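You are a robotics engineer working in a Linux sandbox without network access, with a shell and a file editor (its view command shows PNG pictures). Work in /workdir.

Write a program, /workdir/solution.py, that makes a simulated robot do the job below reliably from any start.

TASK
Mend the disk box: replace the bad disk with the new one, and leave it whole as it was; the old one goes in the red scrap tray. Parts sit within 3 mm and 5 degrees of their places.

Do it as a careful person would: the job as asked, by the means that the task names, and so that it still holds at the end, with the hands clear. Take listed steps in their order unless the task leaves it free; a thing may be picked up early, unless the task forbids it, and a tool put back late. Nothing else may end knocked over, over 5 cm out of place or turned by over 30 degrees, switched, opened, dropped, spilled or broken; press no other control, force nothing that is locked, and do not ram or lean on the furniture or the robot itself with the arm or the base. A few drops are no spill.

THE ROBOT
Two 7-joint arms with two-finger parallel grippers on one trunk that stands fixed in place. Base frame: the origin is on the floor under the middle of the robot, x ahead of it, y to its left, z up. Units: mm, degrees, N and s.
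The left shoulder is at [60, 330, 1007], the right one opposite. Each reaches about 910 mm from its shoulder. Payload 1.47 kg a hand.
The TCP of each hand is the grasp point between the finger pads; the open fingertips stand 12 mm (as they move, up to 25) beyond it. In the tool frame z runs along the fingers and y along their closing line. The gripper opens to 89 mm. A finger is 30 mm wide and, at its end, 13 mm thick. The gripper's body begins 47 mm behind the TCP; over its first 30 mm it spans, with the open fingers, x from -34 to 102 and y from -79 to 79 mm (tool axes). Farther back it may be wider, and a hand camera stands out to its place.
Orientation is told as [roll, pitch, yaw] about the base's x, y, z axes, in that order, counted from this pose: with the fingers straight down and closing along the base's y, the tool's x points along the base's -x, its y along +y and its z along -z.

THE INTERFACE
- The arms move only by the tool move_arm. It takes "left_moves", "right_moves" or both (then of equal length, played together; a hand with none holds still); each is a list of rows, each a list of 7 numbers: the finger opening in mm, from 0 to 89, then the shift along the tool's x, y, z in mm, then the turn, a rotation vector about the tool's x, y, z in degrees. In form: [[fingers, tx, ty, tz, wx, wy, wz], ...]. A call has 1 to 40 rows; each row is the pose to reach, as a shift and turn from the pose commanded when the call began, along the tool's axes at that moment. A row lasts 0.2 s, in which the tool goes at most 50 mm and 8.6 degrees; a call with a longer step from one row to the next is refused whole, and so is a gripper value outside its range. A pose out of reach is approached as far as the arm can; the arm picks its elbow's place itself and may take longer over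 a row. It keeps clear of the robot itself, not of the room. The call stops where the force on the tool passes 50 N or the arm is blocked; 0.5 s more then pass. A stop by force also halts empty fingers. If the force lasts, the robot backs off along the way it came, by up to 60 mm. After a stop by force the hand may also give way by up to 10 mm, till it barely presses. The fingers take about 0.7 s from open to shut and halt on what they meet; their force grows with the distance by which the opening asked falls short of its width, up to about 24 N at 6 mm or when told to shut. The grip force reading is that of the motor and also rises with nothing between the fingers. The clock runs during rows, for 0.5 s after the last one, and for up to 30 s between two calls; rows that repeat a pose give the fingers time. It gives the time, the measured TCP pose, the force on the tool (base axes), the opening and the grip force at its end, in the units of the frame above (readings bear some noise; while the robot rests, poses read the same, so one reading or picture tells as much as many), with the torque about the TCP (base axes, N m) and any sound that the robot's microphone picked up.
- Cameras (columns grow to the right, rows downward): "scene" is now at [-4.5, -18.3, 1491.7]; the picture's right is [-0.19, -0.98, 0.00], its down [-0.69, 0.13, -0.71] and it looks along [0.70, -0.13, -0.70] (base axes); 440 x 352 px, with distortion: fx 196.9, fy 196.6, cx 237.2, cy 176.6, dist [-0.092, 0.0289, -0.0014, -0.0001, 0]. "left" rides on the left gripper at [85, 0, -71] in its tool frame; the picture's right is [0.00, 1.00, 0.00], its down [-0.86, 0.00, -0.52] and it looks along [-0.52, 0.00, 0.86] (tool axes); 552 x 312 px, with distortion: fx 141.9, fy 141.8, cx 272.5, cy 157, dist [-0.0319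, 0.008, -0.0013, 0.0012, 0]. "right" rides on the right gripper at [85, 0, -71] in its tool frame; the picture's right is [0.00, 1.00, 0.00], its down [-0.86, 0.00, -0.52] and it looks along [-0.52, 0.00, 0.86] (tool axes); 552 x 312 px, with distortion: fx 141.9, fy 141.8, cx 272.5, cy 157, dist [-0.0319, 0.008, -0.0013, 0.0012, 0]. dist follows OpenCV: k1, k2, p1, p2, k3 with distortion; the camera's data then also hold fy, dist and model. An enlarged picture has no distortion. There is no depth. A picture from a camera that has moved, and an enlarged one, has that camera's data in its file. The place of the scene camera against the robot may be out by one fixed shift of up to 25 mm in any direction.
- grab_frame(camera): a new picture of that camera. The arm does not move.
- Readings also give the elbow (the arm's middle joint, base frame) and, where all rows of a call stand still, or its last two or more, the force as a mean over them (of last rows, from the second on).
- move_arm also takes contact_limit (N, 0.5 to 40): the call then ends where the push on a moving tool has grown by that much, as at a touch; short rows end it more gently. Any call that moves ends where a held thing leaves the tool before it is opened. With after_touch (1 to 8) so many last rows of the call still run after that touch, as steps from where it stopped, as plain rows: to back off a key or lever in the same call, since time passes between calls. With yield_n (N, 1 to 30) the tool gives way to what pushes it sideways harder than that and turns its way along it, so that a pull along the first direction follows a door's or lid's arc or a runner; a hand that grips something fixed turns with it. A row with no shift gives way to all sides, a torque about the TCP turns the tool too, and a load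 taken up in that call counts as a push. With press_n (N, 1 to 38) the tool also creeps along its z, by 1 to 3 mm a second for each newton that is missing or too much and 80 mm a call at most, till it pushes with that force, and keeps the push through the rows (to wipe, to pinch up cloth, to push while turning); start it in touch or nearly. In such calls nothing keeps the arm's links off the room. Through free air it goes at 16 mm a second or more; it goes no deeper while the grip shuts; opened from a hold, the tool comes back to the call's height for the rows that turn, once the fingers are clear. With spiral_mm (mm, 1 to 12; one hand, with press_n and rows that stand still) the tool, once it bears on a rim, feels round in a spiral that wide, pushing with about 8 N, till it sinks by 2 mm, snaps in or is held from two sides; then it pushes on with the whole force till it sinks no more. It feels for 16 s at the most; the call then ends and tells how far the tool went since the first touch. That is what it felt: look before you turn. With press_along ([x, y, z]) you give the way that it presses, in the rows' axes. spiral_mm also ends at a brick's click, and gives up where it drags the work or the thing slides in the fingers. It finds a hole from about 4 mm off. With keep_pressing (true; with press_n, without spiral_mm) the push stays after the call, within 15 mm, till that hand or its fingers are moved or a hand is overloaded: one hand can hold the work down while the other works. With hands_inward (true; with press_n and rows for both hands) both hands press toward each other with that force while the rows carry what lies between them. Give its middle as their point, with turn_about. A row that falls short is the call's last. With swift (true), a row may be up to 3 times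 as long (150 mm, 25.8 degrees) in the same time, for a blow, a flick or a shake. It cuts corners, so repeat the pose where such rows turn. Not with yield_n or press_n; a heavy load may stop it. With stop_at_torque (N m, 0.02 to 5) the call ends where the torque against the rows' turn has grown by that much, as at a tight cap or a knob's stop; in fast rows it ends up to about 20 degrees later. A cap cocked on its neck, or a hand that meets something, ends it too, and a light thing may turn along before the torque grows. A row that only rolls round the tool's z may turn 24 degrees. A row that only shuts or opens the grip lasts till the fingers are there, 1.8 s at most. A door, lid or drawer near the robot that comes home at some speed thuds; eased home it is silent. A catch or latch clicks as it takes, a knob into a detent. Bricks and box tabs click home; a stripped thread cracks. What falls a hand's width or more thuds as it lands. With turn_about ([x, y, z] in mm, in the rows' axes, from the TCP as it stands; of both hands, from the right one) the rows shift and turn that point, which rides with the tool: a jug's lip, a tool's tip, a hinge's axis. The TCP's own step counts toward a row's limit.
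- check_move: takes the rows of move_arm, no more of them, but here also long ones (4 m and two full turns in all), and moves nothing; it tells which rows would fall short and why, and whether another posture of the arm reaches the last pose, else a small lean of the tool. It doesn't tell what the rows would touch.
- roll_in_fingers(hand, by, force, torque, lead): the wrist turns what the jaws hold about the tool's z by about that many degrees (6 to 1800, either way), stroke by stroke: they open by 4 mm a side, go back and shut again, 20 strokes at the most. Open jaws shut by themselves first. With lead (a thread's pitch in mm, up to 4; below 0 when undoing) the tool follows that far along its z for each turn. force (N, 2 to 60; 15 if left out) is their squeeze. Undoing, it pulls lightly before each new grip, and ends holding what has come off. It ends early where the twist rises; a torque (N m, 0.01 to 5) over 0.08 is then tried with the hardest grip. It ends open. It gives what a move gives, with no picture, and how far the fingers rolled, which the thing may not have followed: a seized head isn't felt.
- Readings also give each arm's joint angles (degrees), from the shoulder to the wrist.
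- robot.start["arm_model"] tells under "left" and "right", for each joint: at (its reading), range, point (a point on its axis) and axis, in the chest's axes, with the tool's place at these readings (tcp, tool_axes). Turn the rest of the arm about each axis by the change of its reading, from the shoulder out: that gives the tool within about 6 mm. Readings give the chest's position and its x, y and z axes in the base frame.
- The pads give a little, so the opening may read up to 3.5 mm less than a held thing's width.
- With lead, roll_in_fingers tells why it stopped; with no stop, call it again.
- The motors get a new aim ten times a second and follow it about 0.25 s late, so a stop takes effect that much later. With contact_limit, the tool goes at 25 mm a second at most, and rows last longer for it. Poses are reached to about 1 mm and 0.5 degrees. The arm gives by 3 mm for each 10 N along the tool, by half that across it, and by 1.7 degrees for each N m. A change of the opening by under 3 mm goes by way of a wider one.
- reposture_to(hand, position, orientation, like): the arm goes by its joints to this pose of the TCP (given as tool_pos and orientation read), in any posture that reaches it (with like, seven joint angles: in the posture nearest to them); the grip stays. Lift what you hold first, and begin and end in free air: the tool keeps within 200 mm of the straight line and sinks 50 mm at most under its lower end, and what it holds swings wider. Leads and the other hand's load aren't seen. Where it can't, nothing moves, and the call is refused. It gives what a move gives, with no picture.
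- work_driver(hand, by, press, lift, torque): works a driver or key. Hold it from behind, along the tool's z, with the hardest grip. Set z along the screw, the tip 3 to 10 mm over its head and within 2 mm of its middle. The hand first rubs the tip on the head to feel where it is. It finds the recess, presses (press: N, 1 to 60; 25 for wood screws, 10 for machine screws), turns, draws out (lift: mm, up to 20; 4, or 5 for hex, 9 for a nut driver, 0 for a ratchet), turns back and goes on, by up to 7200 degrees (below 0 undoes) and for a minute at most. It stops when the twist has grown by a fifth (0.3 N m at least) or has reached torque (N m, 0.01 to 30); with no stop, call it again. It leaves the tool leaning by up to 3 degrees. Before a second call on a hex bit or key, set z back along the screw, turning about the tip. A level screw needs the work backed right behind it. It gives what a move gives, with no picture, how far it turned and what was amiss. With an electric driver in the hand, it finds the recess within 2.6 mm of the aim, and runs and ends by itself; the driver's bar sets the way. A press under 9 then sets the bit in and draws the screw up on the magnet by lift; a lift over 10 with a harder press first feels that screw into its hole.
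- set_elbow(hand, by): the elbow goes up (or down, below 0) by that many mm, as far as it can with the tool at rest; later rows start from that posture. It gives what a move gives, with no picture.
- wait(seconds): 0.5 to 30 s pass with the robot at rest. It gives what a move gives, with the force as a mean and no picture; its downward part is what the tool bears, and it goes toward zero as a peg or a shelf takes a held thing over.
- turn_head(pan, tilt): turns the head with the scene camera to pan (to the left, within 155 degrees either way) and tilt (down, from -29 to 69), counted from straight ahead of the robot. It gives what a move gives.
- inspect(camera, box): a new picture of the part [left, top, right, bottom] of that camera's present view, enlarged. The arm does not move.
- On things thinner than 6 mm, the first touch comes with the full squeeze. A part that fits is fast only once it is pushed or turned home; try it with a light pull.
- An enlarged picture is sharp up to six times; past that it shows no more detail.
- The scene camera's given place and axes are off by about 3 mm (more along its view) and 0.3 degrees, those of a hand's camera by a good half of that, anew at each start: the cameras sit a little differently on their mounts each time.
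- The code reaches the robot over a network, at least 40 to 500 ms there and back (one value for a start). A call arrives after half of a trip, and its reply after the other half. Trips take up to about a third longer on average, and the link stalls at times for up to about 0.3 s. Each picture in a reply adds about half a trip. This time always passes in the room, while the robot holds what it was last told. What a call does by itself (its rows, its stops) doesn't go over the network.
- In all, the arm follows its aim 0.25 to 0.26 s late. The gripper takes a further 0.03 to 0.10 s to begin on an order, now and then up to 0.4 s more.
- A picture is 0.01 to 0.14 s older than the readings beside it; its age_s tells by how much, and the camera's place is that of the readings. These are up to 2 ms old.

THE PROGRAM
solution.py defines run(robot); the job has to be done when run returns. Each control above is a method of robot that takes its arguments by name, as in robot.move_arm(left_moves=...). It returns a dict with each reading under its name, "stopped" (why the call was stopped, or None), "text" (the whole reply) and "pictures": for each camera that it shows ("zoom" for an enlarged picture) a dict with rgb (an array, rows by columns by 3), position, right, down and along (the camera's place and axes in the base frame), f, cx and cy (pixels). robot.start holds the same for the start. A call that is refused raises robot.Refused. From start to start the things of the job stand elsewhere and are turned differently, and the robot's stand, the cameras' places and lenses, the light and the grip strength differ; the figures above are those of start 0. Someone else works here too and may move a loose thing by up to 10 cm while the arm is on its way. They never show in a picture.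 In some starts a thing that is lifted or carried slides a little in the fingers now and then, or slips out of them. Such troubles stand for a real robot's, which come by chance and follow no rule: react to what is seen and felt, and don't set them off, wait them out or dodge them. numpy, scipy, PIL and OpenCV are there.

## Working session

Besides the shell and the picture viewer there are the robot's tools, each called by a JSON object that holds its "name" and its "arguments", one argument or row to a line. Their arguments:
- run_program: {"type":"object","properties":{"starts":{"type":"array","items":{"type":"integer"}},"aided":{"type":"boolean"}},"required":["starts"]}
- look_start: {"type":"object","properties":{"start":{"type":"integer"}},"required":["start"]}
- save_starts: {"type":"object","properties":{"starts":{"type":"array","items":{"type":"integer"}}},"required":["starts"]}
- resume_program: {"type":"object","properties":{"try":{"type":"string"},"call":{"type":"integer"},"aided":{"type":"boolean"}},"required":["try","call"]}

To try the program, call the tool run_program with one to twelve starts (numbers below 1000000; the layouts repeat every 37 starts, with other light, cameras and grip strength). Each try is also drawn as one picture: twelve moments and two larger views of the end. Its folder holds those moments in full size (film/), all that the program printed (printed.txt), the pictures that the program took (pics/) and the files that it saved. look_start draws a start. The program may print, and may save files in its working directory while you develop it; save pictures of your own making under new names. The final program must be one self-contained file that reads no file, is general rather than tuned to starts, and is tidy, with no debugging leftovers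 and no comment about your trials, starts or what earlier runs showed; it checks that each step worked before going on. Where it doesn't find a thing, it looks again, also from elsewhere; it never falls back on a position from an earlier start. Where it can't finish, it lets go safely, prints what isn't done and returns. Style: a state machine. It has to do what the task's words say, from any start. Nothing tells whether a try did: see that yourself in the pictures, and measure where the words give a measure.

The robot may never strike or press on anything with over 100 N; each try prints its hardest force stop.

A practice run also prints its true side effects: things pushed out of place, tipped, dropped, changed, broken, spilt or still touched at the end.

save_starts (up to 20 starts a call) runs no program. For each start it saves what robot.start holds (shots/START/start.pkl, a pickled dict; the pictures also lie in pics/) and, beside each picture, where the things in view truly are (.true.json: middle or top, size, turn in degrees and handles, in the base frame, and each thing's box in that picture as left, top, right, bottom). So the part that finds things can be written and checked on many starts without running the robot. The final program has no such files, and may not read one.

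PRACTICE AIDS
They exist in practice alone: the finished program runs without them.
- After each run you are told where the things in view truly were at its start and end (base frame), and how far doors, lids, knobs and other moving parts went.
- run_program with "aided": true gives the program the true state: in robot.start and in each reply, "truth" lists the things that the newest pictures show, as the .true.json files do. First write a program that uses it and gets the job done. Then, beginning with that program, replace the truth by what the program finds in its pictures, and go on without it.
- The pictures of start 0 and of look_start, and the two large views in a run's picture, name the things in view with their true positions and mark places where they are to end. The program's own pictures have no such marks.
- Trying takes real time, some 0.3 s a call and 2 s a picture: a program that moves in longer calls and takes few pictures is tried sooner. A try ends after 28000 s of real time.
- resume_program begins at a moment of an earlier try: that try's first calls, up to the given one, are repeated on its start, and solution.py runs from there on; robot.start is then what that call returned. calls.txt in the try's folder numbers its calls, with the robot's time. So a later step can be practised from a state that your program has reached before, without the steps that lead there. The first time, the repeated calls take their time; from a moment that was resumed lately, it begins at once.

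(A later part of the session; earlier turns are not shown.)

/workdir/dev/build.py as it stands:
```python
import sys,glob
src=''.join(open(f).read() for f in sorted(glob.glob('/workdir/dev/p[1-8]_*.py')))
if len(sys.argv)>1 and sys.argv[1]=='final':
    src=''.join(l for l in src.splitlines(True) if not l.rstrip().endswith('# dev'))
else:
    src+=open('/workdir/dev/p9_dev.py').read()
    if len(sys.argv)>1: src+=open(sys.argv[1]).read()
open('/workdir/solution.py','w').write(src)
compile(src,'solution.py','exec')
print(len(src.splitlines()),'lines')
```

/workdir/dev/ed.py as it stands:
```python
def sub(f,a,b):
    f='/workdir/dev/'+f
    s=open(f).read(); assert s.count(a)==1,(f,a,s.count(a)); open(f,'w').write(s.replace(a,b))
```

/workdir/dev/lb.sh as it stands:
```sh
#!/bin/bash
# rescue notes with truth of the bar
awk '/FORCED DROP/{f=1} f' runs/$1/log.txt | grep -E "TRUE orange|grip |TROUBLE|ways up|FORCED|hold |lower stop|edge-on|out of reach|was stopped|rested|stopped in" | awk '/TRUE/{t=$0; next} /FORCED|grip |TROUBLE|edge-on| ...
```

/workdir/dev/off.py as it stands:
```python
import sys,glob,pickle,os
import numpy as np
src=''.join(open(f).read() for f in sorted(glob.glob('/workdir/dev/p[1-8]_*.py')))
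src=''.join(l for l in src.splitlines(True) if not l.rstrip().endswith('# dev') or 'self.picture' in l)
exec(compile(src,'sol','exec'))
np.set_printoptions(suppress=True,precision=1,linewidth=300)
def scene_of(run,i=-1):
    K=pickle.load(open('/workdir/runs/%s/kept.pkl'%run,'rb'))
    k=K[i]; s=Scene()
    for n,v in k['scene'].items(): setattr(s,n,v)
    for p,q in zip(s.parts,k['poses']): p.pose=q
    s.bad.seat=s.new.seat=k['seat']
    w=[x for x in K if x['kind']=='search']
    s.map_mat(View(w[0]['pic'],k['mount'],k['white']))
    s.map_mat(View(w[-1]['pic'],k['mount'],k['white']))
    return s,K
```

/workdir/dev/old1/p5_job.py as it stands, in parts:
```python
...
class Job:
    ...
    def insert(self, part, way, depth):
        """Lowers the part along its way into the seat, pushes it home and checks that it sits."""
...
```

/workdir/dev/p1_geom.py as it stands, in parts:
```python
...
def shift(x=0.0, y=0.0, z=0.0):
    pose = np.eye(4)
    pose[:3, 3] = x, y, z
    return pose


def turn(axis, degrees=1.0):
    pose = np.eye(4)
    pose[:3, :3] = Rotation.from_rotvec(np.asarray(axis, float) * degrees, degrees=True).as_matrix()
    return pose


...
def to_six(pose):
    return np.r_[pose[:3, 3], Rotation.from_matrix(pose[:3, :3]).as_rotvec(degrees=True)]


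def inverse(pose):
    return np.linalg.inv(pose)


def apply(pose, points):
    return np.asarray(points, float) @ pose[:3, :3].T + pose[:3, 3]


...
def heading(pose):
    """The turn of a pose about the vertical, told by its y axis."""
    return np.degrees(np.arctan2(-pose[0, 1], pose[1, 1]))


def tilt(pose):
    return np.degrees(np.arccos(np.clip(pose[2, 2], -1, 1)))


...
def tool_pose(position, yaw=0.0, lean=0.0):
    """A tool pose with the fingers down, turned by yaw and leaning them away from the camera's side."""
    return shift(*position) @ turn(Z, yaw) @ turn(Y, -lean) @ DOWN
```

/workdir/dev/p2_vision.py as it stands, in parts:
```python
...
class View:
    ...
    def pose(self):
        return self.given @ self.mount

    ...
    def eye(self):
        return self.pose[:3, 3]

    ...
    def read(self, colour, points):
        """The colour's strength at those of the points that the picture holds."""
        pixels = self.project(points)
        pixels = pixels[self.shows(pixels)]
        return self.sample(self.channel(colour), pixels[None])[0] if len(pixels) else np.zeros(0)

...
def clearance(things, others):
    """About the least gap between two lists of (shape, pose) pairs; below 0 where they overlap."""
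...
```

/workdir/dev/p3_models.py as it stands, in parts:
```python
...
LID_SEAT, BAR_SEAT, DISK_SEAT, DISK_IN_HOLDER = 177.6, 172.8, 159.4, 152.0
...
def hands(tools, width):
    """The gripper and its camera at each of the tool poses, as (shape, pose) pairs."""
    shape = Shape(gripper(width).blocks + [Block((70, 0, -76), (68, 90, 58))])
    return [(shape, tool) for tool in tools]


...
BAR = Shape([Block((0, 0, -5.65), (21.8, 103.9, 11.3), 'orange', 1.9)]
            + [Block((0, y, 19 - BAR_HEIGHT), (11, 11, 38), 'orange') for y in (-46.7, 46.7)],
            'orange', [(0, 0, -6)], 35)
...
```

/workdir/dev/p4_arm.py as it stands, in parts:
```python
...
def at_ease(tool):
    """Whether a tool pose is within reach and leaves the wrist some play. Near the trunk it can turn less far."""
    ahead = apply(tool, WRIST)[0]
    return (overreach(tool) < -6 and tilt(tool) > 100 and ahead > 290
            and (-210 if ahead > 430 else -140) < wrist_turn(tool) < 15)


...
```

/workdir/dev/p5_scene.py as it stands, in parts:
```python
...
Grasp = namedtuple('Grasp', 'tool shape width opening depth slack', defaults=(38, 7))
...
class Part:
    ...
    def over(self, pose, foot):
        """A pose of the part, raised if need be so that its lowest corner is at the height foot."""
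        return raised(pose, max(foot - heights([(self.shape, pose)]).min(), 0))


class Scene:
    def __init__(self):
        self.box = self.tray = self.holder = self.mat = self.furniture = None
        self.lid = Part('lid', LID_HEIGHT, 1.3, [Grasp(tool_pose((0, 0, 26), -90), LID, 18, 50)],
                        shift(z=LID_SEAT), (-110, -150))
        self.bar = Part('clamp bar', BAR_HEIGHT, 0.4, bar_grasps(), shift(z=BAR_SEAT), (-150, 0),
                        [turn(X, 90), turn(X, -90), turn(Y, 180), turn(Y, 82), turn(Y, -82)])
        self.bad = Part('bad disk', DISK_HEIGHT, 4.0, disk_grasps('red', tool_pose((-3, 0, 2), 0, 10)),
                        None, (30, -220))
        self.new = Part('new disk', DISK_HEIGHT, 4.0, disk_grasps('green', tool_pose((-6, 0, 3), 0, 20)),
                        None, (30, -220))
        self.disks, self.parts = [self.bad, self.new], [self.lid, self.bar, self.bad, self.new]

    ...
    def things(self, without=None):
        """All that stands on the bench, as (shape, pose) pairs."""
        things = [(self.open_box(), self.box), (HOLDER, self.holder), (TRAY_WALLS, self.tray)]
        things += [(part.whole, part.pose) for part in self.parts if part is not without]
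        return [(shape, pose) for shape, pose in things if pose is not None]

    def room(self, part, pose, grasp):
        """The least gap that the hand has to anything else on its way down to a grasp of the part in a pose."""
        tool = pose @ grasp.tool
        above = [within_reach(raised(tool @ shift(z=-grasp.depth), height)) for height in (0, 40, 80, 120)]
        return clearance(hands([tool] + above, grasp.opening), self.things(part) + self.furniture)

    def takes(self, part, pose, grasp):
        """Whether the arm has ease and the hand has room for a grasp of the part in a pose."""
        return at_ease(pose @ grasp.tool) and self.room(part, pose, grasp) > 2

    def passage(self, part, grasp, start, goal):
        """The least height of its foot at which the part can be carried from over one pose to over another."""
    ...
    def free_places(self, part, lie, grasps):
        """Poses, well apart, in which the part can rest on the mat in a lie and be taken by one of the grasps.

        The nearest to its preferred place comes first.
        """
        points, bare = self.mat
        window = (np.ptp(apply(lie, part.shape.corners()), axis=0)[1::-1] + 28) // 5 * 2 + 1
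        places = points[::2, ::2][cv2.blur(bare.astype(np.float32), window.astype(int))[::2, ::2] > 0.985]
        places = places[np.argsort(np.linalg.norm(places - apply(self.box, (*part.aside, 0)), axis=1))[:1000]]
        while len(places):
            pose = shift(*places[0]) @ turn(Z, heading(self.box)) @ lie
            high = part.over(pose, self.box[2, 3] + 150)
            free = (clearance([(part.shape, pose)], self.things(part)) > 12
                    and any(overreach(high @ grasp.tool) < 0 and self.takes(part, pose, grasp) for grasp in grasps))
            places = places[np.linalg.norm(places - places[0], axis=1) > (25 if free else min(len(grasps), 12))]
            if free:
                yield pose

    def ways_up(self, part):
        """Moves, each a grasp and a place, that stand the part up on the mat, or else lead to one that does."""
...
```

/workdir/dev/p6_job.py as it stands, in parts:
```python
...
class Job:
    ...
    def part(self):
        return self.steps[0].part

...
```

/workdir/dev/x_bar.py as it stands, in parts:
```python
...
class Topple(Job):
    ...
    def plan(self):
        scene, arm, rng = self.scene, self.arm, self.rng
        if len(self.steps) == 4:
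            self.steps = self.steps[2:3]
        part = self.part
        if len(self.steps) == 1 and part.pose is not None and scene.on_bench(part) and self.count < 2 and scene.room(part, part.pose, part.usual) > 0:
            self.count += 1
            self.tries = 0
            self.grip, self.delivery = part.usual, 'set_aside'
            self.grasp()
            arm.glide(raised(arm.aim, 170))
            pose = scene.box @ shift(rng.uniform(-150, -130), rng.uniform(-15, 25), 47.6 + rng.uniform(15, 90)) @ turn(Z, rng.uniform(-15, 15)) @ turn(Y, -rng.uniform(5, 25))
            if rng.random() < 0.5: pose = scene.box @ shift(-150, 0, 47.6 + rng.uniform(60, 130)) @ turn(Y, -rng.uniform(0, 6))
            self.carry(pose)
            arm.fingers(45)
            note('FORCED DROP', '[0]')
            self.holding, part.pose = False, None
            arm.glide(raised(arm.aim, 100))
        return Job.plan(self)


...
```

{"name": "run_program", "arguments": {
  "starts": [49,50,51,52,53,54,55,56,57,58,59,60],
  "aided": true
}}

```text
start 49: the program ran to its end; ended at 415 s after 228 calls; force stops 0; side effects: none; picture: runs/035_start49/film.png
truly, at the start (base frame, mm): new disk middle [725.0, -315.0, 818.0], turned -90.0 degrees; disk box lid middle [675.0, -180.0, 897.0], turned -90.0 degrees; scrap tray top [665.0, -22.0, 744.0], turned -90.0 degrees; green lead middle [625.0, 108.0, 743.0]; yellow lead middle [625.0, 200.0, 743.0]; red scrap tray middle [665.0, -22.0, 760.0], turned -90.0 degrees
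truly, at the end (base frame, mm): new disk middle [675.0, -204.0, 826.0], turned -90.0 degrees; disk box lid middle [675.0, -180.0, 897.0], turned -90.0 degrees; bad disk middle [667.0, -22.0, 754.0], turned 8.0 degrees; scrap tray top [665.0, -22.0, 744.0], turned -90.0 degrees; disk box middle [675.0, -180.0, 806.0], turned -90.0 degrees
Trouble in trying to take off the lid: the lid has slid down in the fingers.
Trouble in trying to take off the lid: the part slipped out of the fingers.
The disk box is mended.

start 50: the program ran to its end; ended at 647 s after 292 calls; force stops 0; side effects: none; picture: runs/035_start50/film.png
truly, at the start (base frame, mm): new disk middle [725.0, -315.0, 818.0], turned -90.0 degrees; disk box lid middle [675.0, -180.0, 897.0], turned -90.0 degrees; scrap tray top [665.0, -22.0, 744.0], turned -90.0 degrees; disk box middle [675.0, -180.0, 806.0], turned -90.0 degrees
truly, at the end (base frame, mm): new disk middle [675.0, -204.0, 826.0], turned -90.0 degrees; disk box lid middle [675.0, -180.0, 897.0], turned -90.0 degrees; bad disk middle [666.0, -21.0, 754.0], turned 7.0 degrees; scrap tray top [665.0, -22.0, 744.0], turned -90.0 degrees; disk box middle [675.0, -180.0, 806.0], turned -90.0 degrees
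Trouble in trying to take off the clamp bar: the part slipped out of the fingers.
The disk box is mended.

start 51: the program ran to its end; ended at 344 s after 187 calls; force stops 0; side effects: none; picture: runs/035_start51/film.png
truly, at the start (base frame, mm): new disk middle [725.0, -315.0, 818.0], turned -90.0 degrees; disk box lid middle [675.0, -180.0, 897.0], turned -90.0 degrees; scrap tray top [665.0, -22.0, 744.0], turned -90.0 degrees; green lead middle [625.0, 108.0, 743.0]; red scrap tray middle [665.0, -22.0, 760.0], turned -90.0 degrees; disk box middle [675.0, -180.0, 806.0], turned -90.0 degrees; yellow lead middle [625.0, 200.0, 743.0]; green plug middle [748.0, 88.0, 747.0], turned -90.0 degrees; green plug middle [748.0, 128.0, 747.0], turned -90.0 degrees; yellow plug middle [748.0, 178.0, 747.0], turned -90.0 degrees; purple lead middle [625.0, 294.0, 743.0]
truly, at the end (base frame, mm): new disk middle [675.0, -204.0, 826.0], turned -90.0 degrees; disk box lid middle [675.0, -180.0, 897.0], turned -90.0 degrees; bad disk middle [664.0, -21.0, 754.0], turned 7.0 degrees; scrap tray top [665.0, -22.0, 744.0], turned -90.0 degrees; disk box middle [675.0, -180.0, 806.0], turned -90.0 degrees
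The disk box is mended.

start 52: the program ran to its end; ended at 350 s after 186 calls; force stops 0; side effects: none; picture: runs/035_start52/film.png
truly, at the start (base frame, mm): new disk middle [725.0, -315.0, 818.0], turned -90.0 degrees; disk box lid middle [675.0, -180.0, 897.0], turned -90.0 degrees; scrap tray top [665.0, -22.0, 744.0], turned -90.0 degrees; disk box middle [675.0, -180.0, 806.0], turned -90.0 degrees
truly, at the end (base frame, mm): new disk middle [675.0, -204.0, 826.0], turned -90.0 degrees; disk box lid middle [675.0, -180.0, 897.0], turned -90.0 degrees; bad disk middle [662.0, -20.0, 754.0], turned 4.0 degrees; scrap tray top [665.0, -22.0, 744.0], turned -90.0 degrees; disk box middle [675.0, -180.0, 806.0], turned -90.0 degrees
The disk box is mended.

start 53: the program ran to its end; ended at 474 s after 252 calls; force stops 0; side effects: none; picture: runs/035_start53/film.png
truly, at the start (base frame, mm): new disk middle [725.0, -315.0, 818.0], turned -90.0 degrees; disk box lid middle [675.0, -180.0, 897.0], turned -90.0 degrees; scrap tray top [665.0, -22.0, 744.0], turned -90.0 degrees
truly, at the end (base frame, mm): new disk middle [675.0, -204.0, 826.0], turned -90.0 degrees; disk box lid middle [675.0, -180.0, 897.0], turned -91.0 degrees; bad disk middle [662.0, -21.0, 754.0], turned 7.0 degrees; scrap tray top [665.0, -22.0, 744.0], turned -90.0 degrees; disk box middle [675.0, -180.0, 806.0], turned -90.0 degrees
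Trouble in trying to put the bad disk in the scrap tray: the bad disk has slid down in the fingers.
Trouble in trying to fit the new disk: the new disk has slid down in the fingers.
The disk box is mended.

start 54: the program ran to its end; ended at 389 s after 194 calls; force stops 0; side effects: none; picture: runs/035_start54/film.png
truly, at the start (base frame, mm): new disk middle [725.0, -315.0, 818.0], turned -90.0 degrees; disk box lid middle [675.0, -180.0, 897.0], turned -90.0 degrees; scrap tray top [665.0, -22.0, 744.0], turned -90.0 degrees
truly, at the end (base frame, mm): new disk middle [675.0, -204.0, 826.0], turned -90.0 degrees; disk box lid middle [675.0, -180.0, 897.0], turned -90.0 degrees; bad disk middle [662.0, -21.0, 754.0], turned 9.0 degrees; scrap tray top [665.0, -22.0, 744.0], turned -90.0 degrees; disk box middle [675.0, -180.0, 806.0], turned -90.0 degrees
The disk box is mended.

start 55: the program ran to its end; ended at 354 s after 195 calls; force stops 0; side effects: none; picture: runs/035_start55/film.png
truly, at the start (base frame, mm): new disk middle [775.0, -365.0, 818.0], turned -90.0 degrees; disk box lid middle [725.0, -230.0, 897.0], turned -90.0 degrees; scrap tray top [715.0, -72.0, 744.0], turned -90.0 degrees; disk box middle [725.0, -230.0, 806.0], turned -90.0 degrees
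truly, at the end (base frame, mm): new disk middle [725.0, -254.0, 826.0], turned -90.0 degrees; disk box lid middle [725.0, -230.0, 897.0], turned -90.0 degrees; bad disk middle [710.0, -72.0, 754.0], turned 9.0 degrees; scrap tray top [715.0, -72.0, 744.0], turned -90.0 degrees; disk box middle [725.0, -230.0, 806.0], turned -90.0 degrees
The disk box is mended.

start 56: the program ran to its end; ended at 380 s after 189 calls; force stops 0; side effects: none; picture: runs/035_start56/film.png
truly, at the start (base frame, mm): new disk middle [725.0, -315.0, 818.0], turned -90.0 degrees; disk box lid middle [675.0, -180.0, 897.0], turned -90.0 degrees; scrap tray top [665.0, -22.0, 744.0], turned -90.0 degrees; green lead middle [625.0, 108.0, 743.0]; yellow lead middle [625.0, 200.0, 743.0]
truly, at the end (base frame, mm): new disk middle [675.0, -204.0, 826.0], turned -90.0 degrees; disk box lid middle [675.0, -180.0, 897.0], turned -90.0 degrees; bad disk middle [663.0, -20.0, 754.0], turned 5.0 degrees; scrap tray top [665.0, -22.0, 744.0], turned -90.0 degrees; disk box middle [675.0, -180.0, 806.0], turned -90.0 degrees
The disk box is mended.

start 57: the program ran to its end; ended at 346 s after 186 calls; force stops 0; side effects: none; picture: runs/035_start57/film.png
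truly, at the start (base frame, mm): new disk middle [725.0, -365.0, 818.0], turned -90.0 degrees; disk box lid middle [675.0, -230.0, 897.0], turned -90.0 degrees; scrap tray top [665.0, -72.0, 744.0], turned -90.0 degrees
truly, at the end (base frame, mm): new disk middle [675.0, -254.0, 826.0], turned -90.0 degrees; disk box lid middle [675.0, -230.0, 897.0], turned -90.0 degrees; bad disk middle [664.0, -71.0, 754.0], turned 6.0 degrees; scrap tray top [665.0, -72.0, 744.0], turned -90.0 degrees; disk box middle [675.0, -230.0, 806.0], turned -90.0 degrees
The disk box is mended.

start 58: the program ran to its end; ended at 434 s after 220 calls; force stops 0; side effects: none; picture: runs/035_start58/film.png
truly, at the start (base frame, mm): new disk middle [725.0, -315.0, 818.0], turned -90.0 degrees; disk box lid middle [675.0, -180.0, 897.0], turned -90.0 degrees; scrap tray top [665.0, -22.0, 744.0], turned -90.0 degrees; disk box middle [675.0, -180.0, 806.0], turned -90.0 degrees
truly, at the end (base frame, mm): new disk middle [675.0, -204.0, 826.0], turned -90.0 degrees; disk box lid middle [675.0, -180.0, 897.0], turned -90.0 degrees; bad disk middle [663.0, -20.0, 754.0], turned 4.0 degrees; scrap tray top [665.0, -22.0, 744.0], turned -90.0 degrees; disk box middle [675.0, -180.0, 806.0], turned -90.0 degrees
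Trouble in trying to put the clamp bar back: the clamp bar has slid down in the fingers.
The disk box is mended.

start 59: the program ran to its end; ended at 399 s after 186 calls; force stops 0; side effects: none; picture: runs/035_start59/film.png
truly, at the start (base frame, mm): new disk middle [775.0, -365.0, 818.0], turned -90.0 degrees; disk box lid middle [725.0, -230.0, 897.0], turned -90.0 degrees; scrap tray top [715.0, -72.0, 744.0], turned -90.0 degrees
truly, at the end (base frame, mm): new disk middle [725.0, -254.0, 826.0], turned -90.0 degrees; disk box lid middle [725.0, -230.0, 897.0], turned -90.0 degrees; bad disk middle [712.0, -73.0, 754.0], turned 9.0 degrees; scrap tray top [715.0, -72.0, 744.0], turned -90.0 degrees; disk box middle [725.0, -230.0, 806.0], turned -90.0 degrees
The disk box is mended.

start 60: the program ran to its end; ended at 353 s after 195 calls; force stops 0; side effects: none; picture: runs/035_start60/film.png
truly, at the start (base frame, mm): new disk middle [725.0, -315.0, 818.0], turned -90.0 degrees; disk box lid middle [675.0, -180.0, 897.0], turned -90.0 degrees; scrap tray top [665.0, -22.0, 744.0], turned -90.0 degrees
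truly, at the end (base frame, mm): new disk middle [675.0, -204.0, 826.0], turned -90.0 degrees; disk box lid middle [675.0, -180.0, 897.0], turned -90.0 degrees; bad disk middle [663.0, -21.0, 754.0], turned 7.0 degrees; scrap tray top [665.0, -22.0, 744.0], turned -90.0 degrees; disk box middle [675.0, -180.0, 806.0], turned -90.0 degrees
The disk box is mended.
```

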